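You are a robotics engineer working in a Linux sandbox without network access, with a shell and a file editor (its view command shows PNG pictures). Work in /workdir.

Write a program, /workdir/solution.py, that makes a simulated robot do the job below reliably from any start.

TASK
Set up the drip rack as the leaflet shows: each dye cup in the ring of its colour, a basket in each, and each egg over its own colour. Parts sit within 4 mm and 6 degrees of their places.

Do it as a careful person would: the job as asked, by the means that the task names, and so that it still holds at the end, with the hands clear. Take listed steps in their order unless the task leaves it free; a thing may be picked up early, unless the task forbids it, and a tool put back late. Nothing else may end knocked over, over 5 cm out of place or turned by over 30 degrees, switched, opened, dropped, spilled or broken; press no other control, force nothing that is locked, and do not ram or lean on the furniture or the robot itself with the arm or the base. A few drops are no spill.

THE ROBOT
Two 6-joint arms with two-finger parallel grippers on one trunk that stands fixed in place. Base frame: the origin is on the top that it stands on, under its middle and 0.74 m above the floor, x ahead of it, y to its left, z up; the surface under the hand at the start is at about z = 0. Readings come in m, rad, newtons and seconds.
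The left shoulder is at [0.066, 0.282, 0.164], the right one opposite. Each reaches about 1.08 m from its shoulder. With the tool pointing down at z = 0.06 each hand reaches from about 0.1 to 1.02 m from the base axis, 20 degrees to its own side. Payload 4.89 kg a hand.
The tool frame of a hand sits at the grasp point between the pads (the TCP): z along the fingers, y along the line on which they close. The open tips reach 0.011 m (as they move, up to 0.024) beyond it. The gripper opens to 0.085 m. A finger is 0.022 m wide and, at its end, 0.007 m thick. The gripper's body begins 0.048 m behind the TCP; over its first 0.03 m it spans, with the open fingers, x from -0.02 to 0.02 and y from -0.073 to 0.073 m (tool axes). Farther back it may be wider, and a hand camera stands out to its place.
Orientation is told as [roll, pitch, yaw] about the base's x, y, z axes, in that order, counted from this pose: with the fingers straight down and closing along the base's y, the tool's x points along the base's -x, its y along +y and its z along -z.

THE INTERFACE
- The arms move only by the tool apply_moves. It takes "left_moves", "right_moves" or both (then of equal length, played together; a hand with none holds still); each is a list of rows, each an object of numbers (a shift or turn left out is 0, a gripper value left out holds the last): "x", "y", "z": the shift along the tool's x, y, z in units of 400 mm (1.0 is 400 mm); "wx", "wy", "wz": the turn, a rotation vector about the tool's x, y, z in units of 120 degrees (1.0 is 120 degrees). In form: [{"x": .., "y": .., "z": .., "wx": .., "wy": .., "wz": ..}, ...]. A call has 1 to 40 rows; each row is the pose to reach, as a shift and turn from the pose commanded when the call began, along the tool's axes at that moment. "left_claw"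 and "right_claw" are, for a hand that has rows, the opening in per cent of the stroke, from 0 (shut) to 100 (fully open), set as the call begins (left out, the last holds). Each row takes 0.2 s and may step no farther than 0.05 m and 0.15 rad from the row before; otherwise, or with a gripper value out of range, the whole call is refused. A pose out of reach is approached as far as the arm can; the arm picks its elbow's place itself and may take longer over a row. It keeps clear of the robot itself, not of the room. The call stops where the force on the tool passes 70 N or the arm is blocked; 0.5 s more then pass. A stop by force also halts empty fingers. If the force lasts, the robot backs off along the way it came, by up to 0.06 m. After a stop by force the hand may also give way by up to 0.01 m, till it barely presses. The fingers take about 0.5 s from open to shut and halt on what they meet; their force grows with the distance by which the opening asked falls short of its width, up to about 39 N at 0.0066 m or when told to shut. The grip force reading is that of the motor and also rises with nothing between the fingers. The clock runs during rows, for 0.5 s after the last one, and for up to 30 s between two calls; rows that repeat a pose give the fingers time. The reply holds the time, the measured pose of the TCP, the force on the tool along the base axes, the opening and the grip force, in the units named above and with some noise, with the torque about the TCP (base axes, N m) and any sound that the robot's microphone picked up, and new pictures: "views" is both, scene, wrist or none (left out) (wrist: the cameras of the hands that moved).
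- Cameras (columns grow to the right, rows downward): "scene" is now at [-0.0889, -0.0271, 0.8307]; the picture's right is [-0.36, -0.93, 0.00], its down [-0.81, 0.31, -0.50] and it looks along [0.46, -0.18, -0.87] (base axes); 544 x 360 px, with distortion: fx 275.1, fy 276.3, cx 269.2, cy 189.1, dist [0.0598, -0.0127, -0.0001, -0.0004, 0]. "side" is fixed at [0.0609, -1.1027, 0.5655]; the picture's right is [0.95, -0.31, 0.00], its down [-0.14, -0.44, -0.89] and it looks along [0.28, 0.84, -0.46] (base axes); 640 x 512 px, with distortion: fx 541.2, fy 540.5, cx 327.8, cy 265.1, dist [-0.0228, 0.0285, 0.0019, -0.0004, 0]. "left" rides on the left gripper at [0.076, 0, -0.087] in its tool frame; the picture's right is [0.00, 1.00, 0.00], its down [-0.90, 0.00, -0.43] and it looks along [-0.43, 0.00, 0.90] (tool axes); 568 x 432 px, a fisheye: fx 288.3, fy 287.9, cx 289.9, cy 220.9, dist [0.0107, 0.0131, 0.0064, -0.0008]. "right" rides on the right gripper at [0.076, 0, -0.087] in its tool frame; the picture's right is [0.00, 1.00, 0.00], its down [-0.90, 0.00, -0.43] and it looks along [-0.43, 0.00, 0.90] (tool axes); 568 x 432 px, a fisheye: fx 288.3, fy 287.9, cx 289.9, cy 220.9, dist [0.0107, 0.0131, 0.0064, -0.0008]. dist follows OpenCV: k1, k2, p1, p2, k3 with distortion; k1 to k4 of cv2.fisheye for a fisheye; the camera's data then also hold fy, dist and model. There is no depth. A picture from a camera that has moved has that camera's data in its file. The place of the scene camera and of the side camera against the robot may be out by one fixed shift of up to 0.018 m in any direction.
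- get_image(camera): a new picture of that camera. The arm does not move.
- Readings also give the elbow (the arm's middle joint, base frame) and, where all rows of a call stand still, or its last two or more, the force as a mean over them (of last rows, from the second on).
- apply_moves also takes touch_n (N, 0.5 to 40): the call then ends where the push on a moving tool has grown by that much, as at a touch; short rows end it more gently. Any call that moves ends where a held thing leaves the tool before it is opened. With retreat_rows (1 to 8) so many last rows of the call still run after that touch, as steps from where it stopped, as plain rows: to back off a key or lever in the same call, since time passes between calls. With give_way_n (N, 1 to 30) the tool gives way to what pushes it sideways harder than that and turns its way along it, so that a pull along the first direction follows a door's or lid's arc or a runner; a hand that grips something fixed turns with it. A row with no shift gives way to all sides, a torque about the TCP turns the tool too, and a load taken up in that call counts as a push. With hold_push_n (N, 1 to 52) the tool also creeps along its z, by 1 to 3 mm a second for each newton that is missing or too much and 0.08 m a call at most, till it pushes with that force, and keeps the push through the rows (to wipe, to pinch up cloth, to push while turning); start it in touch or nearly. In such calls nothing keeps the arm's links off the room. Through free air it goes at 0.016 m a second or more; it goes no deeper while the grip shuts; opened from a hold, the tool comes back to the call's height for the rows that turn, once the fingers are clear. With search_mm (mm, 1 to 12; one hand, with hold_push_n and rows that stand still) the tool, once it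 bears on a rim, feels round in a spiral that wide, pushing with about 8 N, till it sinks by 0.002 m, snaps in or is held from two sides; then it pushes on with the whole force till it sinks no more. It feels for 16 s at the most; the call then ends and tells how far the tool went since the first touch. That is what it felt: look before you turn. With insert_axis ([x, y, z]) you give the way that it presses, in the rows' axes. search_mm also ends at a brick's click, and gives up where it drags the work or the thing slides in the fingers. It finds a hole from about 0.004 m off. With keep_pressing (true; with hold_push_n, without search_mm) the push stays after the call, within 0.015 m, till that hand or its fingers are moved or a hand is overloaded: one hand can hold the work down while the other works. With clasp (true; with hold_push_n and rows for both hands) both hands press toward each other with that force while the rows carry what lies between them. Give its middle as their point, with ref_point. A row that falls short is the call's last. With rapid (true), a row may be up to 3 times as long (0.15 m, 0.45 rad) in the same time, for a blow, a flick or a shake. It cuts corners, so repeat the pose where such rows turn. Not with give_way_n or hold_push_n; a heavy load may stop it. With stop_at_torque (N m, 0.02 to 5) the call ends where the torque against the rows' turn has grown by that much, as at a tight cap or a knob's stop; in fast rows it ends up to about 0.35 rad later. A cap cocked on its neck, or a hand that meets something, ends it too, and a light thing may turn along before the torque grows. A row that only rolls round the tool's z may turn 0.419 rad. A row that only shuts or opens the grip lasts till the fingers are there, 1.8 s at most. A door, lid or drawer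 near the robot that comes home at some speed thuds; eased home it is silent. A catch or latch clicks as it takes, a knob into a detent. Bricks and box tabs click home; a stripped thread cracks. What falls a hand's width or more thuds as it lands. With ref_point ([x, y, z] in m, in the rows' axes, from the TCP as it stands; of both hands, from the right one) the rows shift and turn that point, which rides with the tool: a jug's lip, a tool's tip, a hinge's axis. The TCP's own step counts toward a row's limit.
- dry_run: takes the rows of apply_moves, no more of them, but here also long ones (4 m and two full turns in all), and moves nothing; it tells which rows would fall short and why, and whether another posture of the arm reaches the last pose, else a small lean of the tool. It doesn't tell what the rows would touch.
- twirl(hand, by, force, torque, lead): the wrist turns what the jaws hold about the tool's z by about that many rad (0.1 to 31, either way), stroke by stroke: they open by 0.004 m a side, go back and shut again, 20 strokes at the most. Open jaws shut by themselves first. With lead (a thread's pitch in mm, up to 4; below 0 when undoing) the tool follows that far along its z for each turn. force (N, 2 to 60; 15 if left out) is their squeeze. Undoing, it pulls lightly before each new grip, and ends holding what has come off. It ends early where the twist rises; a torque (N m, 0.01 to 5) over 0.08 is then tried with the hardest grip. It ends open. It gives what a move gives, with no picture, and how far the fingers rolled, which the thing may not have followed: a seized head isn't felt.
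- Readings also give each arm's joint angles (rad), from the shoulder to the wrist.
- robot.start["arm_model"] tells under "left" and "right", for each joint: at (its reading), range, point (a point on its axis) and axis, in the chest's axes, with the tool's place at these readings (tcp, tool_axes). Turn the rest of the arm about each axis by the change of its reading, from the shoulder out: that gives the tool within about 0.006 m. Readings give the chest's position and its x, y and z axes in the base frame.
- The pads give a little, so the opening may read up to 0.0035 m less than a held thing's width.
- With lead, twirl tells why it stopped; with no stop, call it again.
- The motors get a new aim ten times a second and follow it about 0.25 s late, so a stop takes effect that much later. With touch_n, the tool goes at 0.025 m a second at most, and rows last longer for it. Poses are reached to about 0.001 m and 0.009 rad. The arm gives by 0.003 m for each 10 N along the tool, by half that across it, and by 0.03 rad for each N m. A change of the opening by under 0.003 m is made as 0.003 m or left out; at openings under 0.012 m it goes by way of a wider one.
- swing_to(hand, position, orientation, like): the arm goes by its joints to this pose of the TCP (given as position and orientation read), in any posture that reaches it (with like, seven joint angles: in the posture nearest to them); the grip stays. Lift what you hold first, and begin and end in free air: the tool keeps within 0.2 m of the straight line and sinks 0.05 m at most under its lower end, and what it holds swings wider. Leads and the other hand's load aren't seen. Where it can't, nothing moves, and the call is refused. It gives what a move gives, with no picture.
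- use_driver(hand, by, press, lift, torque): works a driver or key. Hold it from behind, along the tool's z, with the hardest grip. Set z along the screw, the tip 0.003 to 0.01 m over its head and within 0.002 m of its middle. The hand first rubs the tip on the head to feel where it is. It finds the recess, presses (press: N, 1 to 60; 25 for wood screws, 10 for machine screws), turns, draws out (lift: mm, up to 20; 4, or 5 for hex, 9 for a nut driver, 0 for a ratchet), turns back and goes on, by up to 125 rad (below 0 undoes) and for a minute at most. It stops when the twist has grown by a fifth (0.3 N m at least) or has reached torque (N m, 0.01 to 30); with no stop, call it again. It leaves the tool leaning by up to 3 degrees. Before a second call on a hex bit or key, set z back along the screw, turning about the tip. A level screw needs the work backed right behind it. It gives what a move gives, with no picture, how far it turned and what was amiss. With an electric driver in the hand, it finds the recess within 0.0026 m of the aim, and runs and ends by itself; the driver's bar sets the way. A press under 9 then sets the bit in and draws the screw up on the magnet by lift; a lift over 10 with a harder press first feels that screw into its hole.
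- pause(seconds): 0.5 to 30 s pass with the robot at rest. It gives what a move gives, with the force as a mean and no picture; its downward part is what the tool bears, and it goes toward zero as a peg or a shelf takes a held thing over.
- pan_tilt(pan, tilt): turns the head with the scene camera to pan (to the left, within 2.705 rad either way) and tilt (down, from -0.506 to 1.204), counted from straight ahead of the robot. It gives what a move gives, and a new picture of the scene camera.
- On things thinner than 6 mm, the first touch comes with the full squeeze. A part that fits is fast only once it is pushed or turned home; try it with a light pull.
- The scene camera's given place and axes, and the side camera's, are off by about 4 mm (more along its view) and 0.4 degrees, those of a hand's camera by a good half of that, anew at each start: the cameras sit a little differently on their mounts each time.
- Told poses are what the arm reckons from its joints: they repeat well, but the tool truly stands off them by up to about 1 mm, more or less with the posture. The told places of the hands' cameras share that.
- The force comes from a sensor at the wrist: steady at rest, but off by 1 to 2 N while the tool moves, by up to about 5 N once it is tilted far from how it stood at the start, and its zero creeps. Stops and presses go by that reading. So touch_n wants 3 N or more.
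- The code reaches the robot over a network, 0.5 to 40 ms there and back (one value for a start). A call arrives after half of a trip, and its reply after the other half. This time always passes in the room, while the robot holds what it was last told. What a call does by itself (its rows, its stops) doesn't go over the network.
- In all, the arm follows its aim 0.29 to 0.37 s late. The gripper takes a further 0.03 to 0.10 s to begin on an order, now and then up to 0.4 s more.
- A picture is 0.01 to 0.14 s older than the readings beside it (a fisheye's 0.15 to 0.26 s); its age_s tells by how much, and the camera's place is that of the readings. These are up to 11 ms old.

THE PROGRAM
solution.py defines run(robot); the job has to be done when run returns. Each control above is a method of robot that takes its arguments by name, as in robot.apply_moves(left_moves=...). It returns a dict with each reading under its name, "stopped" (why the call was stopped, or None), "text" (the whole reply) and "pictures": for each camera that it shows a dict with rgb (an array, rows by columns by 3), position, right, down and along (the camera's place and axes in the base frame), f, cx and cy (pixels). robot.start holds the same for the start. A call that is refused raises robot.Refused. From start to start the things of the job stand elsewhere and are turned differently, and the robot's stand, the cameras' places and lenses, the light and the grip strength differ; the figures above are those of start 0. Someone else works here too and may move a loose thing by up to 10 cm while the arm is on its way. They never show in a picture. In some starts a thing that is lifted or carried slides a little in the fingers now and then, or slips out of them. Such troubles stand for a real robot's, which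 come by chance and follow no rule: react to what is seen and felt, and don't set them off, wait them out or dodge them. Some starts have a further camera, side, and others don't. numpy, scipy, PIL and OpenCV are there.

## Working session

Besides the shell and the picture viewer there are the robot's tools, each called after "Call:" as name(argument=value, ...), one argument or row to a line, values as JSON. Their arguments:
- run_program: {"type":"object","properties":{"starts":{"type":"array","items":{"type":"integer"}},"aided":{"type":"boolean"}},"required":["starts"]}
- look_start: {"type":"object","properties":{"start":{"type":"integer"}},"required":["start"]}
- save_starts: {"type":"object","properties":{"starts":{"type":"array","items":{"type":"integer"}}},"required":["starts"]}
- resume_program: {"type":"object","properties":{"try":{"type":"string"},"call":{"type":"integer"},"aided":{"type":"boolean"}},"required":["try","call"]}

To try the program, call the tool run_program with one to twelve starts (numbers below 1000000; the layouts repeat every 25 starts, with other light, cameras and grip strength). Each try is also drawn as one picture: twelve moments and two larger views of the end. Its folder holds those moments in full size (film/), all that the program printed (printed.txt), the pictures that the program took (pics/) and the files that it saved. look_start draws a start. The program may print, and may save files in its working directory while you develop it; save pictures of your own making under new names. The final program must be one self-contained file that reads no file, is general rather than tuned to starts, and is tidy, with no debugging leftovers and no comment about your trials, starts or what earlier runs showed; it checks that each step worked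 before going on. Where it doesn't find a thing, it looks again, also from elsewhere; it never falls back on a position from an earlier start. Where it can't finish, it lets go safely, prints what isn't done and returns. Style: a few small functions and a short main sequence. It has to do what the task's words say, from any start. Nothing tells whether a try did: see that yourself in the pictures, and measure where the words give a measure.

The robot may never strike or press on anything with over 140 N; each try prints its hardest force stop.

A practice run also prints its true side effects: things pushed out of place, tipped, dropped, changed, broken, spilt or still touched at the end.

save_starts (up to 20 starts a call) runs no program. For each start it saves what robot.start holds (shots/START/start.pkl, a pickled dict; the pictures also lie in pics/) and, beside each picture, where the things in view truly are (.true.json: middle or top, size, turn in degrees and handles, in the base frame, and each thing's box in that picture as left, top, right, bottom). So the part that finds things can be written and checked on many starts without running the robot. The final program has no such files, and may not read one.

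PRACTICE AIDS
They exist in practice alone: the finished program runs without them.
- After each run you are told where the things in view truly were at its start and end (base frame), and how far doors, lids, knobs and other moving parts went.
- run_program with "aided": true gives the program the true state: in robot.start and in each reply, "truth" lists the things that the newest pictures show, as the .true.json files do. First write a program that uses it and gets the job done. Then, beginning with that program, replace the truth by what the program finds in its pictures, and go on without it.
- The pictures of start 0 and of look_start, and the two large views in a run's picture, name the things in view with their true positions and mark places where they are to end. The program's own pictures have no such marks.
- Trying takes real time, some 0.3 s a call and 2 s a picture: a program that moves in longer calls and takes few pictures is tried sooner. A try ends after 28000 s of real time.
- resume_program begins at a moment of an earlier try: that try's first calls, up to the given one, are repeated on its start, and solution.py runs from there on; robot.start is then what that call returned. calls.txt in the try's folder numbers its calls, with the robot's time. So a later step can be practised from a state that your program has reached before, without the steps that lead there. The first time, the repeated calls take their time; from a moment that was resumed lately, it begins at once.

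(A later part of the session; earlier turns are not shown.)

View /workdir/tmp/a.png

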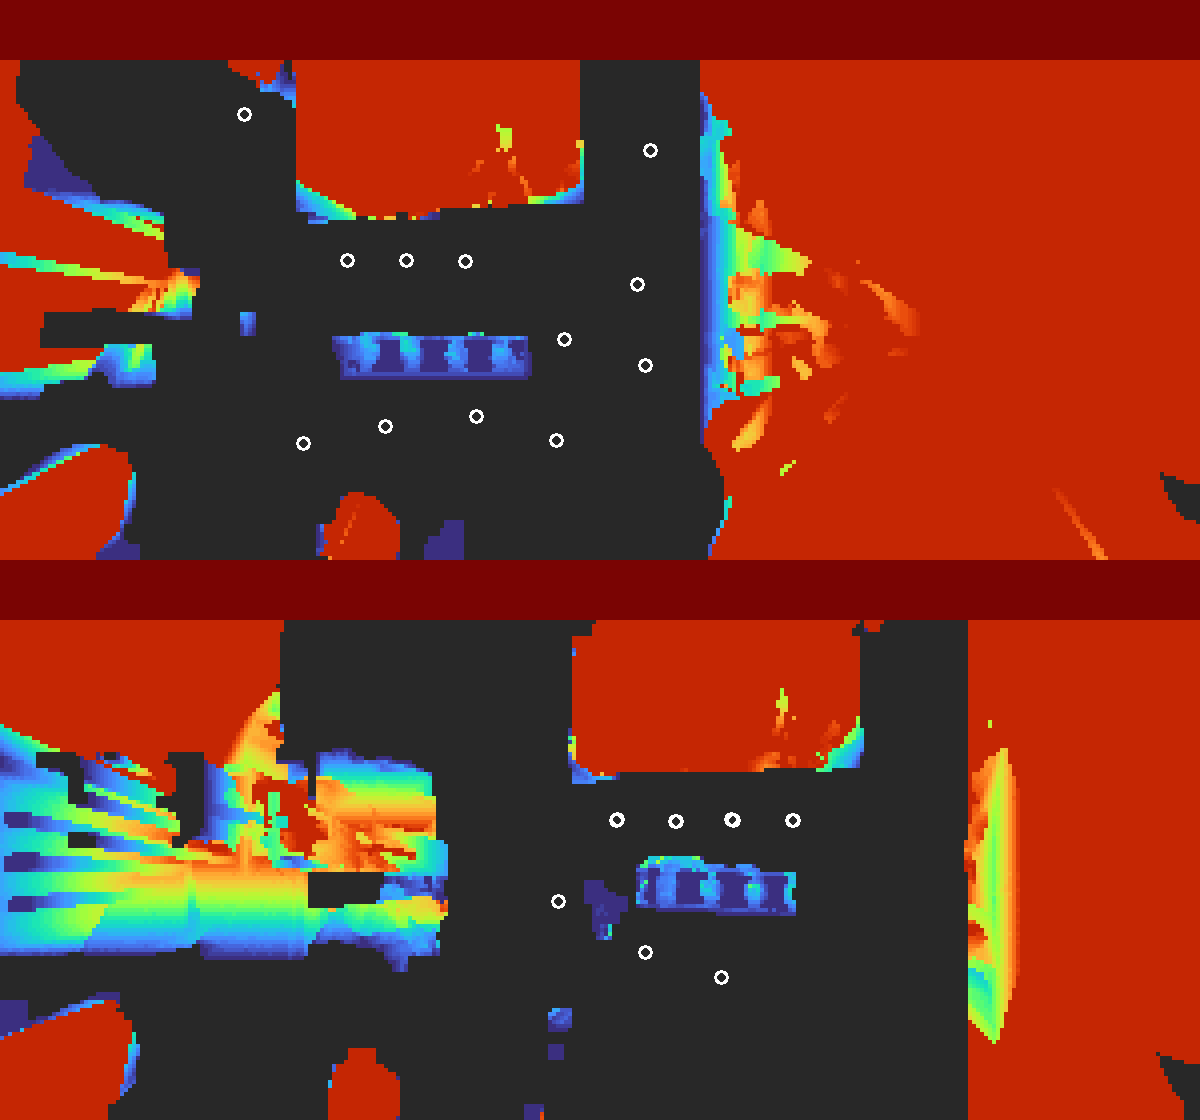

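```bash
cd /workdir && ls && wc -l src/*.py && cat src/10_head.py src/15_shapes.py src/20_arm.py
```

```text
__pycache__
base0.py
build.sh
cam0.py
data.py
dev.py
ev.sh
fin.py
kin0.py
m1.py
m2.py
m3.py
m4.py
m5.py
m6.py
mk_cups.py
mk_tabs.py
pics
plotlay.py
prog.py
raw.py
replay.py
rl.py
runs
shots
solution.py
src
start0
stub.py
sub.py
t1.py
t10.py
t11.py
t12.py
t13.py
t14.py
t15.py
t16.py
t17.py
t18.py
t19.py
t2.py
t20.py
t21.py
t22.py
t23.py
t24.py
t25.py
t26.py
t27.py
t28.py
t29.py
t3.py
t30.py
t31.py
t4.py
t5.py
t6.py
t7.py
t8.py
t9.py
tmp
truth.py
viz.py
   66 src/10_head.py
   93 src/15_shapes.py
  114 src/20_arm.py
  316 src/30_vision.py
  119 src/40_plan.py
  332 src/50_job.py
 1040 total
"""Set up the drip rack: cups in their rings, a basket in each cup, each egg upright over its colour."""
from collections import Counter
from contextlib import suppress
from dataclasses import dataclass, replace
from functools import cached_property

import cv2
import numpy as np
from scipy import ndimage
from scipy.spatial import cKDTree
from scipy.spatial.transform import Rotation

X, Y, Z = np.eye(3)
DOWN = np.diag([-1.0, 1.0, -1.0, 1.0])      # the tool with its fingers straight down


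# ---------------------------------------------------------------- frames

def frame(shift=(0, 0, 0), turn=(0, 0, 0)):
    """4x4 poses from shifts and rotation vectors."""
    shift, turn = np.broadcast_arrays(np.asarray(shift, float), np.asarray(turn, float))
    pose = np.tile(np.eye(4), shift.shape[:-1] + (1, 1))
    pose[..., :3, :3] = Rotation.from_rotvec(turn.reshape(-1, 3).copy()).as_matrix().reshape(turn.shape + (3,))
    pose[..., :3, 3] = shift
    return pose


def about(axis, degrees):
    return frame(turn=np.radians(degrees)[..., None] * axis)


def raised(pose, height):
    return frame(np.asarray(height)[..., None] * Z) @ pose


def carry(pose, points):
    """Points of a frame, told in the frame that the pose is given in."""
    return points @ np.swapaxes(pose[..., :3, :3], -1, -2) + pose[..., None, :3, 3]


def rotvec(pose):
    return Rotation.from_matrix(pose[..., :3, :3]).as_rotvec()


def turn_between(first, second):
    """Degrees by which two poses are turned against each other."""
    return np.degrees(norm(rotvec(np.linalg.inv(first) @ second)))


def dot(a, b):
    return (a * b).sum(-1)


def norm(a):
    return np.linalg.norm(a, axis=-1)


def unit(a):
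    return a / (norm(a)[..., None] + 1e-12)


def tilt(pose, sign=1):
    """Degrees between the z axis of a pose and the vertical."""
    return np.degrees(np.arccos(np.clip(sign * pose[..., 2, 2], -1, 1)))


# ---------------------------------------------------------------- the things of the job

COLOURS = ('red', 'yellow', 'green', 'blue')
RING_PITCH, RING_HEIGHT = 0.088, 0.05


def grid(*axes):
    return np.stack(np.meshgrid(*axes, indexing='ij'), -1).reshape(-1, len(axes))


def box(low, high, step=0.004):
    return grid(*(np.linspace(a, b, int((b - a) / step) + 2) for a, b in zip(low, high)))


def lathe(radii, heights, count=60):
    """Points of a shape that is round about its z axis."""
    radii, heights = (np.reshape(a, (-1, 1, 1)) for a in np.broadcast_arrays(radii, heights))
    angles = np.linspace(0, 2 * np.pi, count, endpoint=False)[:, None]
    return (radii * (np.cos(angles) * X + np.sin(angles) * Y) + heights * Z).reshape(-1, 3)


def spun(pose, count):
    return about(Z, np.arange(count) * 360 / count) @ pose


@dataclass(eq=False)
class Kind:
    name: str
    outlines: list      # convex pieces: (points, 1 for a body or -1 for a hole, shade if not the thing's colour)
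    skin: np.ndarray    # points all over it
    mark: tuple         # seen from above: height, inner and outer radius, radius at which it is surely past
    rests: np.ndarray   # the poses in which it stays put
    seat: float = 0.0   # height of its frame in the finished rack
    sunk: float = 0.0   # height up to which it is hidden there
    pivot: float = 0.0  # where on its axis lies the point that it rocks about
    round: bool = True  # its outlines don't show a spin about its axis


@dataclass(eq=False)
class Part:
    kind: Kind
    colour: str
    pose: np.ndarray
    match: float = 0.0      # how well the pictures bear it out, 0 to 1
    ring: str = ''          # the ring of the rack that it is in or over

    @property
    def place(self):
        return self.pose[:3, 3]


def kinds():
    along = np.cos(np.linspace(0, np.pi, 31))
    egg = lathe(0.0212 * np.sqrt(1 - along ** 2) * (1 - 0.09 * along), 0.0277 * along)
    cup = lathe([0.027, 0.033, 0.034], [-0.0375, 0.035, 0.0378])
    tab = box((0.0333, -0.01, 0), (0.0363, 0.01, 0.0295))
    flange, foot = lathe(0.0375, [-0.0025, 0]), lathe(0.0145, -0.018)
    ring = lathe(0.0413, 0)
    lying = frame(0.0215 * Z) @ about(Y, 90)
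    return (Kind('ring', [(ring, 1), (lathe(0.0315, 0), -1)], ring, (RING_HEIGHT, 0.0315, 0.0413, 0.046),
                 frame([RING_HEIGHT * Z])),
            Kind('cup', [(cup, 1), (lathe(0.0309, 0.0375), -1, 'bright')],
                 lathe(np.linspace(0.028, 0.034, 16), np.linspace(-0.0375, 0.0375, 16)), (0.045, 0, 0.03, 0.05),
                 np.r_[frame([0.0375 * Z]), spun(frame(0.0305 * Z) @ about(Y, 85), 12)], 0.0555, 0.055),
            Kind('basket', [(flange, 1), (lathe(0.026, 0), -1), (foot, -1)],
                 np.r_[flange, tab, lathe([0.026, 0.03, 0.034, 0.029, 0.018], [0, 0, 0, -0.01, -0.0215])],
                 (0.0215, 0.026, 0.0375, 0.042), frame([0.0215 * Z]), 0.096, 0.088),
            Kind('egg', [(egg, 1)], egg, (0.025, 0, 0.018, 0.033),
                 np.r_[spun(lying, 6), frame(0.035 * Z) @ about(Y, np.array([0, 180]))], 0.1005, 0.098, -0.008))


RING, CUP, BASKET, EGG = kinds()
SPOKES = carry(spun(np.eye(4), 6), np.linspace((0.02, 0, -0.017), (0.025, 0, -0.009), 4)).reshape(-1, 3)
TAB = np.r_[grid([0.0336, 0.036], [-0.0095, 0.0095], [0, 0.026]), grid([0.0336, 0.036], [-0.0065, 0.0065], [0.029])]
TAB_TOP = grid([0.034], np.linspace(-0.006, 0.006, 5), [0.0275])


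def fingertip(opening):
    """How far the fingers reach beyond the TCP."""
    return np.sqrt(0.0575 ** 2 - (opening / 2 - 0.0055) ** 2) - 0.033


def gripper(opening):
    """Balls (x, y, z, radius) that fill the gripper and its camera, in the tool frame."""
    finger = np.r_[grid([-0.01, 0, 0.01], [0.001, 0.006], [-0.001], [0.001]),
                   grid([-0.007, 0, 0.007], [0.0035], [-0.006, -0.013], [0.004]),
                   grid([-0.005, 0.005], [0.007], [-0.022, -0.032], [0.007]),
                   [[0, 0.012, -0.043, 0.014], [0, 0.015, -0.057, 0.017], [0, 0.012, -0.075, 0.021]]]
    side = np.r_[finger + [0, opening / 2, fingertip(opening), 0],
                 [[0, 0.012, -0.068, 0.021], [0, 0.03, -0.08, 0.024], [0, 0.02, -0.1, 0.032]]]
    return np.r_[side, side * [1, -1, 1, 1], [[0, 0, -0.125, 0.042], [0.05, 0, -0.11, 0.02], [0.076, 0, -0.087, 0.027]]]


# ---------------------------------------------------------------- the arms

UPPER, FORE, SIDEWAYS, WRIST, HAND = 0.425, 0.392, 0.134, 0.1, 0.242      # link lengths
STROKE = 0.085
PARKED = np.array([1.57, -0.45, 1.1, 0.65, 1.57, 0.0])      # joints with the arm folded behind its base
READY = np.array([0.0, -0.25, 1.8, 1.55, 1.57, 0.0])        # joints with the hand high in front of its base


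class Arm:
    """Kinematics and moves of one arm. The left arm is the mirror image of the right one."""

    def __init__(self, robot, name):
        model = robot.start['arm_model'][name]
        self.robot, self.name, self.reply = robot, name, robot.start
        self.mirror = np.array([1, -1 if name == 'left' else 1, 1])
        self.base = np.add(model['point'][0], robot.start['chest position'])
        self.limits = np.delete(model['range'], 2, 0)

    @property
    def pose(self):
        turn = Rotation.from_euler('xyz', self.reply[self.name + '_orientation'])
        return frame(self.reply[self.name + '_position'], turn.as_rotvec()) @ DOWN

    @property
    def joints(self):
        return np.delete(self.reply[self.name + '_joint angles'], 2)

    @property
    def gap(self):
        return self.reply[self.name + '_finger_gap']

    def inverse(self, pose):
        """Joints for tool poses, elbow up; NaN where out of reach."""
        x, z = pose[..., :3, 0] * self.mirror, pose[..., :3, 2] * self.mirror
        wrist = (pose[..., :3, 3] - self.base) * self.mirror - HAND * z
        with np.errstate(invalid='ignore'):
            pan = np.arctan2(wrist[..., 1], wrist[..., 0]) - np.arcsin(SIDEWAYS / norm(wrist[..., :2]))
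            out = np.stack([np.cos(pan), np.sin(pan), 0 * pan], -1)
            pitch = np.arctan2(-dot(z, out), -z[..., 2])
            link = np.cos(pitch)[..., None] * out - np.sin(pitch)[..., None] * Z
            a, b = dot(wrist - WRIST * link, out), (wrist - WRIST * link)[..., 2]
            elbow = np.arccos((a * a + b * b - UPPER ** 2 - FORE ** 2) / (2 * UPPER * FORE))
            lift = np.arctan2(a, b) - np.arctan2(FORE * np.sin(elbow), UPPER + FORE * np.cos(elbow))
            q = np.stack([pan, lift, elbow, lift + elbow - pitch, np.arccos(dot(z, np.cross(Z, out))),
                          np.arctan2(dot(x, np.cross(link, z)), -dot(x, link))], -1)
            return np.where(((self.leeway(q) > 0.02) & (elbow > 0.25))[..., None], q, np.nan)

    def leeway(self, q):
        """How far the joints are from the nearest end of a range."""
        return np.minimum(q - self.limits[:, 0], self.limits[:, 1] - q).min(-1)

    def forward(self, q):
        """Tool poses, and the links as (start, end, radius) from the base outward."""
        pan, lift, elbow, wrist1, wrist2, roll = np.moveaxis(q, -1, 0)[..., None]
        out = np.cos(pan) * X + np.sin(pan) * Y
        side = np.cross(Z, out)
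        bend = UPPER * (np.sin(lift) * out + np.cos(lift) * Z)
        w1 = bend + FORE * (np.sin(lift + elbow) * out + np.cos(lift + elbow) * Z)
        link = np.cos(lift + elbow - wrist1) * out - np.sin(lift + elbow - wrist1) * Z
        z = np.cross(side, link) * np.sin(wrist2) + side * np.cos(wrist2)
        x = np.cross(link, z) * np.sin(roll) - link * np.cos(roll)
        w2, w3 = w1 + SIDEWAYS * side, w1 + SIDEWAYS * side + WRIST * link
        links = [(0 * out - 0.16 * Z, 0 * out + 0.02 * Z, 0.072), (0.038 * side, 0.158 * side, 0.06),
                 (0.138 * side, bend + 0.138 * side, 0.05), (bend + 0.027 * side, bend + 0.147 * side, 0.055),
                 (bend, w1, 0.04), (w1 - 0.013 * side, w2, 0.05), (w2, w3, 0.05), (w3 - 0.02 * z, w3 + 0.1 * z, 0.045)]
        pose = frame(self.base + (w3 + HAND * z) * self.mirror)
        pose[..., :3, :3] = np.stack([x * self.mirror, np.cross(z * self.mirror, x * self.mirror), z * self.mirror], -1)
        return pose, [(self.base + a * self.mirror, self.base + b * self.mirror, r) for a, b, r in links]

    def rows(self, poses):
        """Rows for a run of poses, with rotation vectors that go on smoothly past half a turn."""
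        steps, rows, last = np.linalg.inv(self.pose) @ poses, [], np.zeros(3)
        for step, turn in zip(steps, rotvec(steps)):
            last = min(turn, turn - 2 * np.pi * unit(turn), key=lambda other: norm(other - last))
            values = np.r_[step[:3, 3] / 0.4, last / np.radians(120)]
            rows.append(dict(zip(('x', 'y', 'z', 'wx', 'wy', 'wz'), values.tolist())))
        return rows

    def call(self, rows, opening=None, **options):
        if opening is not None:
            options[self.name + '_claw'] = float(np.clip(100 * opening / STROKE, 0, 100))
        self.reply = self.robot.apply_moves(**{self.name + '_moves': rows}, **options)
        return not self.reply['stopped']

    def follow(self, poses, step=0.035, **options):
        """Move through densely spaced poses. False if the arm was stopped on the way."""
        lengths = np.maximum(norm(np.diff(poses[:, :3, 3], axis=0)) / step,
                             norm(rotvec(np.linalg.inv(poses[:-1]) @ poses[1:])) / 0.11)
        along = np.r_[0, np.cumsum(lengths)]
        marks = np.linspace(0, along[-1], int(along[-1]) + 2)[1:]
        poses = poses[np.searchsorted(along, marks - 1e-9)]
        return all(self.call(self.rows(run), **options) for run in np.array_split(poses, len(poses) // 24 + 1))

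    def straight(self, goal, **options):
        start, share = self.pose, np.linspace(0, 1, 200)[:, None]
        poses = frame(share * (goal - start)[:3, 3]) @ start @ frame(turn=share * rotvec(np.linalg.inv(start) @ goal))
        return self.follow(poses, **options)

    def swing(self, q):
        """Go by the joints to a posture, in stages short enough to keep the path known."""
        stages = int(np.abs(q - self.joints).max() / 0.9) + 1
        for stage in np.linspace(self.joints, q, stages + 1)[1:]:
            pose = self.forward(stage)[0] @ DOWN
            self.reply = self.robot.swing_to(
                hand=self.name, position=pose[:3, 3].tolist(), like=np.insert(stage, 2, 0).tolist(),
                orientation=Rotation.from_matrix(pose[:3, :3]).as_euler('xyz').tolist())

    def fold(self, posture):
        """Raise the hand above the base, turn the base, and take a posture."""
        self.swing(np.r_[self.joints[0], PARKED[1:5], self.joints[5]])
        self.swing(np.r_[posture[0], PARKED[1:5], posture[5]])
        self.swing(posture)
```

```bash
cd /workdir && cat src/40_plan.py src/50_job.py
```

```text
# ---------------------------------------------------------------- planning

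LIFT = 0.15     # how far the hand stays above a grip on its way
POLE = (np.array([-0.06, 0, 0]), np.array([-0.1, 0, 0.85]), 0.04)      # carries the robot's head


@dataclass(eq=False)
class Grip:
    pose: np.ndarray    # of the tool, in the part's frame
    width: float        # of the part between the pads
    opening: float      # before and after
    cost: float
    group: tuple        # grips of one group differ only by a spin about the part's axis
    final: bool         # exact enough to put the part in the rack

    @cached_property
    def balls(self):
        return np.r_[gripper(self.opening), gripper(self.width)[:6], gripper(self.width)[:6] * [1, -1, 1, 1]]


def grips(kind, point, depth, width, opening, spins, cost=0.0, corner=0.0, axes=np.eye(4), final=True):
    """Grips at all leans on a point of a part, so deep between the pads, that clear the part itself."""
    found, skin, balls = [], cKDTree(kind.skin), gripper(opening)
    for lean in range(-180, 180, 15):
        contact = frame((corner * np.sign(lean), 0, depth - fingertip(width)))
        for spin in spins:
            pose = frame(point) @ about(Z, spin) @ axes @ about(Y, lean) @ DOWN @ contact
            if (skin.query(carry(pose, balls[:, :3]))[0] > balls[:, 3] + 0.002).all():
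                found.append(Grip(pose, width, opening, cost, (width, lean, spin * (kind is BASKET)), final))
    return found


SPINS = range(0, 360, 15)
GRIPS = {CUP: grips(CUP, 0.0345 * Z, 0.017, 0.0675, STROKE, SPINS),
         BASKET: grips(BASKET, -0.001 * Z, 0.009, 0.074, STROKE, SPINS),
         EGG: grips(EGG, 0 * Z, 0.006, 0.0425, 0.064, SPINS, corner=0.005)
         + grips(EGG, 0 * Z, 0.003, 0.042, 0.054, SPINS, 3)
         + grips(EGG, 0 * Z, 0.012, 0.055, 0.072, [0], 4, axes=about(X, 90), final=False)}


def to_link(points, start, end, radius):
    start, axis = start[..., None, :], (end - start)[..., None, :]
    return norm(points - start - np.clip(dot(points - start, axis) / dot(axis, axis), 0, 1)[..., None] * axis) - radius


def beads(links):
    """Centres and radii of balls along links."""
    centres = [start + share * (end - start) for start, end, _ in links for share in np.linspace(0, 1, 6)]
    return np.stack(centres, -2), np.repeat([link[2] for link in links], 6)


def short_of(margin, clearance, scale):
    return (np.maximum(margin - clearance, 0) / scale) ** 2


class Planner:
    """Weighs poses and ways of one arm against the robot itself, the known things and the rest of the room."""

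    def __init__(self, arm, fixed, clearance, things, failed):
        self.arm, self.clearance, self.failed = arm, clearance, failed
        self.fixed = [POLE, *fixed]
        self.things = cKDTree(np.concatenate([[-Z], *(carry(thing.pose, thing.kind.skin) for thing in things)]))

    def hazard(self, tools, balls):
        """The cost of each tool pose; infinite where the arm can't be there or would touch something."""
        q = self.arm.inverse(tools)
        able, cost = ~np.isnan(q[:, 0]), np.full(len(tools), np.inf)
        if not able.any():
            return cost
        balls = np.broadcast_to(balls, (len(tools),) + balls.shape[-2:])[able]
        hand, sizes, links = carry(tools[able], balls[..., :3]), balls[..., 3], self.arm.forward(q[able])[1]
        (wrist, wrist_sizes), (upper, upper_sizes) = beads(links[5:]), beads(links[1:5])
        own = np.min([(to_link(hand, *link) - sizes).min(1) for link in links[:3] + links[4:5] + self.fixed]
                     + [(to_link(wrist, *link) - wrist_sizes).min(1) for link in links[:3] + self.fixed]
                     + [(to_link(upper, *link) - upper_sizes).min(1) for link in self.fixed], 0)
        near = (np.minimum(self.things.query(hand, distance_upper_bound=0.06)[0], hand[..., 2]) - sizes).min(1)
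        free = np.c_[self.clearance(hand) - sizes, self.clearance(wrist) - wrist_sizes].min(1)
        costs = short_of(0.05, own, 0.015) + short_of(0.008, near, 0.004) + short_of(0.015, free, 0.007)
        costs += short_of(0.25, self.arm.leeway(q[able]), 0.1)
        cost[able] = np.where((own < 0.028) | (near < 0.0005), np.inf, costs)
        return cost

    def effort(self, tools, balls):
        """The cost of coming straight down to each tool pose, and of leaving it."""
        balls = np.broadcast_to(balls, (len(tools),) + balls.shape[-2:])
        lean, askew = tilt(tools, -1), np.degrees(np.arcsin(np.clip(tools[:, 2, 1], -1, 1)))
        worst = np.where((lean < 70) & (abs(askew) < 25), 0, np.inf)
        for height in (0, LIFT, 0.012, 0.025, 0.04, 0.06, 0.09, 0.12):
            left = worst < np.inf
            worst[left] = np.maximum(worst[left], self.hazard(raised(tools[left], height), balls[left]))
        for pose in self.failed:
            worst += 5 * ((norm(tools[:, :3, 3] - pose[:3, 3]) < 0.015) & (turn_between(tools, pose) < 20))
        return worst + (lean / 40) ** 2 + (askew / 8) ** 2

    def efforts(self, kind, pose):
        return self.effort(pose @ np.array([grip.pose for grip in GRIPS[kind]]), np.array([grip.balls for grip in GRIPS[kind]]))

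    def route(self, goal, balls):
        """Cost and poses of the safest way to a tool pose, with the arm drawn up more or less at both ends."""
        ends, ways = np.array([self.arm.joints, self.arm.inverse(goal)]), []
        drawn_up = np.c_[ends[:, 0], np.tile(READY[1:5], (2, 1)), ends[:, 5]]
        for shares in grid([0, 0.3, 0.6, 1], [0, 0.3, 0.6, 1]):
            stops = np.r_[ends[:1], ends + shares[:, None] * (drawn_up - ends), ends[1:]]
            joints = np.linspace(stops[:-1], stops[1:], 200, axis=1).reshape(-1, 6)
            way = self.arm.forward(joints)[0]
            hazards = np.where(norm(joints[::8] - ends[0]) > 0.1, self.hazard(way[::8], balls), 0)
            ways.append((hazards.max() + hazards.mean() + 3 * norm(np.diff(way[:, :3, 3], axis=0)).sum(), way))
        return min(ways, key=lambda way: way[0])


def best_grip(kind, first, second, final):
    """Cost and grip for taking a part where its grips cost `first` and leaving it where they cost `second`."""
    least = {}
    for grip, cost in zip(GRIPS[kind], second):
        least[grip.group] = min(cost, least.get(grip.group, np.inf))
    costs = [cost + least[grip.group] + grip.cost if grip.final or not final else np.inf for grip, cost in zip(GRIPS[kind], first)]
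    return min(costs), GRIPS[kind][np.argmin(costs)]


# ---------------------------------------------------------------- the job

NEAR = 0.05         # height of the last look before a grip or a release
SQUEEZE = 0.0035    # by how much the opening asked falls short of a part's width
DETOUR = 4          # cost of setting a part down on the way
ORDER = (CUP, BASKET, EGG)
SWEEP = np.r_[frame(grid([0.46], np.linspace(0.2, -0.85, 7), [0.33]), -np.pi / 2 * Z),
              frame(grid([0.33], np.linspace(-0.95, 0.1, 7), [0.33]), np.pi / 2 * Z)] @ DOWN
OVER_RACK = frame([(0, 0, 0.2), (-0.03, -0.06, 0.2), (-0.03, 0.06, 0.2), (0, 0, 0.2)]) @ about(Z, np.array([90, 0, 0, -90])) @ DOWN


class Mishap(Exception):
    """A step didn't work out."""


def check(fine, trouble):
    if not fine:
        raise Mishap(trouble)


def error(part, goal):
    """How far a part is off a goal, as a share of what the task allows."""
    angle = turn_between(goal, part.pose) if part.kind is BASKET else tilt(part.pose)
    return max(norm(part.place - goal[:3, 3]) / 0.004, angle / 6)


class Job:
    """The right arm at work, and what it knows of the table."""

    def __init__(self, robot):
        self.arm, self.spare, self.camera = Arm(robot, 'right'), Arm(robot, 'left'), Camera()
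        tool, links = self.spare.forward(PARKED)
        self.fixed = links + [(links[-1][1], tool[:3, 3], 0.08)]
        self.rack, self.slots, self.parts = None, {}, []
        self.clearance = lambda points: np.minimum(points[..., 2] - Room.TALLEST, 0.66 - points[..., 0])
        self.load = None        # the part in the hand, with its pose in the tool frame
        self.grip = self.origin = None      # how it is held, and where the tool took it
        self.failed, self.corrections, self.surveys = [], Counter(), 0

    def note(self, *what):
        pass

    # ---- what is where

    def seated(self, kind, ring):
        return next((part for part in self.parts if (part.kind, part.ring) == (kind, ring)), None)

    def holder(self, kind, ring):
        return self.rack if kind is CUP else self.seated(ORDER[ORDER.index(kind) - 1], ring)

    def seat(self, kind, ring):
        return self.rack.pose @ frame(self.slots[ring] + kind.seat * Z)

    def goal(self, kind, ring):
        """The seat of a part, moved onto the axis of the cup or basket that takes it."""
        seat = self.seat(kind, ring)
        if kind is not CUP:
            seat[:2, 3] = self.holder(kind, ring).place[:2]
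        return seat

    def sits(self, kind, ring):
        """Whether a part is well within the tolerance; each correction makes that less strict."""
        part = self.seated(kind, ring)
        return part and error(part, self.goal(kind, ring)) < 0.55 + 0.1 * self.corrections[kind, ring]

    def todo(self):
        """The kind of part whose turn it is, with each ring in which it doesn't sit yet."""
        stages = ([(kind, ring) for ring in COLOURS if not self.sits(kind, ring)] for kind in ORDER)
        return next((stage for stage in stages if stage), [])

    # ---- moving

    def planner(self, but=None):
        things = [part for part in [self.rack, *self.parts] if part not in (None, but)]
        return Planner(self.arm, self.fixed, self.clearance, things, self.failed)

    def make_room(self):
        """Park the left arm, and bring the right one into the family of postures that it works in."""
        if abs(self.spare.joints - PARKED).max() > 0.1:
            self.spare.fold(PARKED)
        if not self.rack and not abs(self.arm.inverse(self.arm.pose) - self.arm.joints).max() < 0.1:
            self.arm.fold(READY)

    def move(self, goal, **options):
        check(self.arm.straight(goal, **options), self.arm.reply['stopped'])

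    def travel(self, goal):
        balls = gripper(self.arm.gap)
        if self.load:
            balls = np.r_[balls, np.insert(carry(self.load.pose, self.load.kind.skin[::23]), 3, 0.01, 1)]
        check(not np.isnan(self.arm.inverse(goal)).any(), 'out of reach')
        cost, way = self.planner().route(goal, balls)
        check(cost < np.inf, 'no free way')
        check(self.arm.follow(way, step=0.04), self.arm.reply['stopped'])

    def lower(self, goal, allowance):
        """Come down to a pose; the tool may touch something no farther from it than allowed."""
        self.move(raised(goal, 0.04))
        self.arm.straight(goal, step=0.005, touch_n=5)
        if norm(self.arm.pose[:3, 3] - goal[:3, 3]) > allowance:
            self.failed.append(goal)
            raise Mishap('something is in the way')

    # ---- looking

    def look(self):
        self.arm.call([{}, {}], views='wrist')
        return View(self.camera, self.arm.reply['pictures']['right'], self.arm.pose, self.arm.gap)

    def views(self, poses):
        """Pictures from those of some tool poses that the arm can get to."""
        views = []
        for pose in poses:
            with suppress(Mishap):
                self.travel(pose)
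                views.append(self.look())
        check(views, 'there is nowhere to look from')
        return views

    def place_rack(self, views):
        """Find the rack, and learn from its rings how the camera sits on the hand."""
        rack, slots = find_rack(views)
        check(rack.match > 0.15 and len({slot[1] for slot in slots.values()}) == 4, 'the rack is not in sight')
        views += self.views(rack.pose @ OVER_RACK)
        rack = fit(rack, views, np.r_[FLAT, MOUNT] if not self.rack else FLAT)
        for part in self.parts:
            part.pose = rack.pose @ np.linalg.inv(self.rack.pose) @ part.pose
        self.rack, self.slots = rack, slots

    def survey(self):
        """Find all that isn't in the rack yet, each time from other places."""
        self.surveys += 1
        views = self.views(frame(0.06 * (self.surveys % 3 - 1) * Y) @ SWEEP)
        self.parts = [part for part in self.parts if part.ring]
        if not self.rack or fit(self.rack, views, FLAT, (0.002, 0.001)).match < 0.15:
            self.place_rack(views)
        for kind, colour, count in [(kind, colour, 1) for kind in (CUP, EGG) for colour in COLOURS] + [(BASKET, 'white', 4)]:
            count -= sum((part.kind, part.colour) == (kind, colour) for part in self.parts)
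            self.parts += find(kind, colour, views, self.parts, count) if count else []
        self.clearance = Room(views, [self.rack, *self.parts], self.arm.base).clearance
        for kind, ring in self.todo():
            if not self.seated(kind, ring) and sum(part.kind is kind for part in self.parts) < 4:
                self.measure(kind, ring)

    def locate(self, part, view, least=0.3):
        """Make sure that a thing is still in its place; a part on the table is placed more exactly."""
        seen = fit(part, [view], FLAT, (0.004, 0.002, 0.001))
        self.note('locate', seen)
        if seen.match < least or norm(seen.place - part.place) > 0.008:
            self.parts = [other for other in self.parts if other is not part]
            raise Mishap(f'the {part.colour} {part.kind.name} has gone')
        if part is not self.rack and not part.ring:
            seen = turned(seen, [view], 0.25)
            check(turn_between(seen.pose, part.pose) < 20, f'the {part.colour} {part.kind.name} has been turned')
            part.pose = seen.pose

    def around(self, ring):
        """Tool poses from which the camera sees a ring's stack from several sides, as low as there is room for."""
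        for side in (45, 135, 225, 315):
            turns, leans = grid([side, side - 20, side + 20], [-40, -25, -10, 5, 20]).T
            tools = self.seat(EGG, ring) @ about(Z, turns) @ about(Y, leans) @ DOWN @ frame(-0.075 * Z)
            costs = self.planner().effort(tools, gripper(STROKE))
            if costs.min() < 4:
                yield tools[np.argmin(np.where(costs < 4, costs + leans / 8, np.inf))]

    def measure(self, kind, ring):
        """See whether a part is in a ring's stack, and how it sits there."""
        part = Part(kind, 'white' if kind is BASKET else ring, self.goal(kind, ring), ring=ring)
        self.parts.append(part)
        try:
            seen = settled(part, self.holder(kind, ring), self.views(self.around(ring)))
        finally:
            self.parts.remove(part)
        self.note('seen', seen)
        if seen.match > 0.35:
            self.parts.append(seen)

    def confirm(self):
        """See from above the rack, with the hand well clear of it, that all eggs are still there."""
        for view, rings in zip(self.views(raised(self.rack.pose @ OVER_RACK[1:3], 0.04)), (COLOURS[2:], COLOURS[:2])):
            for ring in rings:
                self.locate(self.seated(EGG, ring), view)

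    # ---- handling

    def holding(self):
        return self.load is not None and self.arm.gap > self.grip.width - SQUEEZE + 0.001

    def take(self, part, grip):
        self.travel(raised(part.pose @ grip.pose, LIFT))
        self.locate(part, self.look())
        self.move(raised(part.pose @ grip.pose, NEAR), opening=grip.opening)
        self.locate(part, self.look())
        self.grip, self.origin = grip, part.pose @ grip.pose
        self.note('grip', part)
        self.lower(self.origin, 0.004)
        self.parts.remove(part)
        self.load = Part(part.kind, part.colour, np.linalg.inv(grip.pose))
        self.arm.call([{}] * 4, grip.width - SQUEEZE)
        if not self.holding():
            self.failed.append(self.origin)
            raise Mishap('the grip missed')
        self.move(raised(self.arm.pose, LIFT), step=0.02)

    def watch_load(self):
        """See that the part is still in the hand, and follow it if it has plainly slid."""
        view = self.look()
        check(self.holding(), 'the part slipped out')
        believed = replace(self.load, pose=self.arm.pose @ self.load.pose)
        seen = fit(believed, [view], FREE)
        slid = seen.match > 0.62 and norm(seen.place - believed.place) > 0.0035
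        self.note('load', seen, believed, slid)
        if slid:
            self.load.pose = np.linalg.inv(self.arm.pose) @ seen.pose
        return view

    def aim(self, goals):
        """The best tool pose for leaving the load at one of some goals, and that goal."""
        drops = np.repeat(np.arange(0.0005, 0.016, 0.002), len(goals))
        goals = np.tile(goals, (8, 1, 1))
        tools = raised(goals @ np.linalg.inv(self.load.pose), drops)
        costs = self.planner().effort(tools, self.grip.balls) + (drops / 0.006) ** 2
        best = np.argmin(costs)
        check(costs[best] < np.inf, 'there is no room to put the part down')
        self.aimed = costs[best], drops[best]
        return tools[best], goals[best]

    def put(self, goal, holder):
        """Leave the load at a goal, in a holder or on the table, and give the pose that it was left in."""
        self.watch_load()
        tool, goal = self.aim(goal @ spun(np.eye(4), 1 if self.load.kind is BASKET else 24))
        self.travel(raised(tool, LIFT))
        view = self.watch_load()
        if holder:
            self.locate(holder, view, 0.1)
        self.move(raised(self.aim([goal])[0], NEAR), step=0.02)
        self.watch_load()
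        tool = self.aim([goal])[0]
        self.note('aim', *self.aimed)
        self.lower(tool, 0.025 if self.load.kind is CUP else 0.015)
        self.arm.call([{}] * 4, self.grip.opening)
        self.load = None
        self.move(raised(tool, NEAR), step=0.015)
        self.move(raised(tool, LIFT), opening=STROKE)
        return goal

    def let_go(self):
        """Put back what is still held, and raise the open hand."""
        def rise():
            self.arm.straight(raised(self.arm.pose, np.clip(0.25 - self.arm.pose[2, 3], 0, LIFT)), step=0.02)

        self.arm.call([{}] * 2)
        if self.holding():
            rise()
            with suppress(Mishap):
                self.travel(raised(self.origin, LIFT))
            self.arm.straight(raised(self.arm.pose, self.origin[2, 3] - self.arm.pose[2, 3]), step=0.005, touch_n=5)
        if self.load:
            self.arm.call([{}] * 4, self.grip.opening)
        self.load = None
        rise()
        self.arm.call([{}] * 2, STROKE)

    # ---- choosing

    def stops(self, kind):
        """Poses on the freest spots of the table where a part can be set down."""
        spots = grid(np.linspace(-0.9, 0.12, 36), np.linspace(0.16, 0.55, 14), [0])[:, [1, 0, 2]]
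        free = np.minimum(self.clearance(spots), self.planner().things.query(spots)[0]).clip(max=0.13)
        score = free - 0.5 * (norm(spots - self.arm.base) - 0.5) ** 2
        best = [band[np.argmax(score[band])] for band in np.split(np.arange(len(spots)), 3)]
        return [frame(spots[index]) @ rest for index in best if free[index] > 0.05 for rest in spun(kind.rests[0], 12)]

    def plan(self, part, ring, detours=False):
        """Cost and grip of the best next move that brings a part toward a ring, and the stop on the way, if any."""
        kind, planner = part.kind, self.planner(part)
        first = planner.efforts(kind, part.pose)
        last = planner.efforts(kind, raised(self.goal(kind, ring), 0.007 if kind is EGG else 0.001))
        plans = [(*best_grip(kind, first, last, True), None)]
        for stop in self.stops(kind) if detours and plans[0][0] > DETOUR + 3 else []:
            between = planner.efforts(kind, raised(stop, 0.001))
            cost, grip = best_grip(kind, first, between, False)
            plans.append((cost + DETOUR + best_grip(kind, between, last, True)[0], grip, stop))
        return min(plans, key=lambda plan: plan[0])

    def choices(self):
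        """Pairs of a part and a ring that could be next; a part that sits badly stays with its ring."""
        for kind, ring in self.todo():
            loose = [part for part in self.parts if part.kind is kind and not part.ring and part.colour in (ring, 'white')]
            for part in [self.seated(kind, ring)] if self.seated(kind, ring) else loose:
                yield part, ring

    def bring(self):
        """Make the easiest move that is due."""
        choices = list(self.choices())
        check(choices, 'a part is not in sight')
        part, ring = min(choices, key=lambda choice: (not choice[0].ring, self.plan(*choice)[0]))
        self.corrections[part.kind, ring] += bool(part.ring)
        cost, grip, stop = self.plan(part, ring, detours=True)
        self.note('plan', part, ring, cost, grip, stop)
        check(cost < np.inf, 'there is no room for a grip')
        self.take(part, grip)
        if stop is None:
            self.put(self.goal(part.kind, ring), self.holder(part.kind, ring))
            self.measure(part.kind, ring)
            check(self.seated(part.kind, ring), 'the part is not in the rack')
        else:
            self.parts.append(Part(part.kind, part.colour, self.put(stop, None)))

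    def report(self):
        for kind in ORDER:
            for ring in COLOURS:
                part = self.seated(kind, ring)
                if not part or error(part, self.seat(kind, ring)) > 1:
                    print(f'Not done: the {kind.name} of the {ring} ring is', 'off its place.' if part else 'not in the rack.')


def run(robot):
    job = Job(robot)
    for _ in range(12):
        try:
            job.make_room()
            job.survey()
            for _ in range(40):
                if job.todo():
                    job.bring()
            job.confirm()
            break
        except (Mishap, robot.Refused) as trouble:
            job.note('mishap', trouble)
            job.let_go()
    job.report()
```

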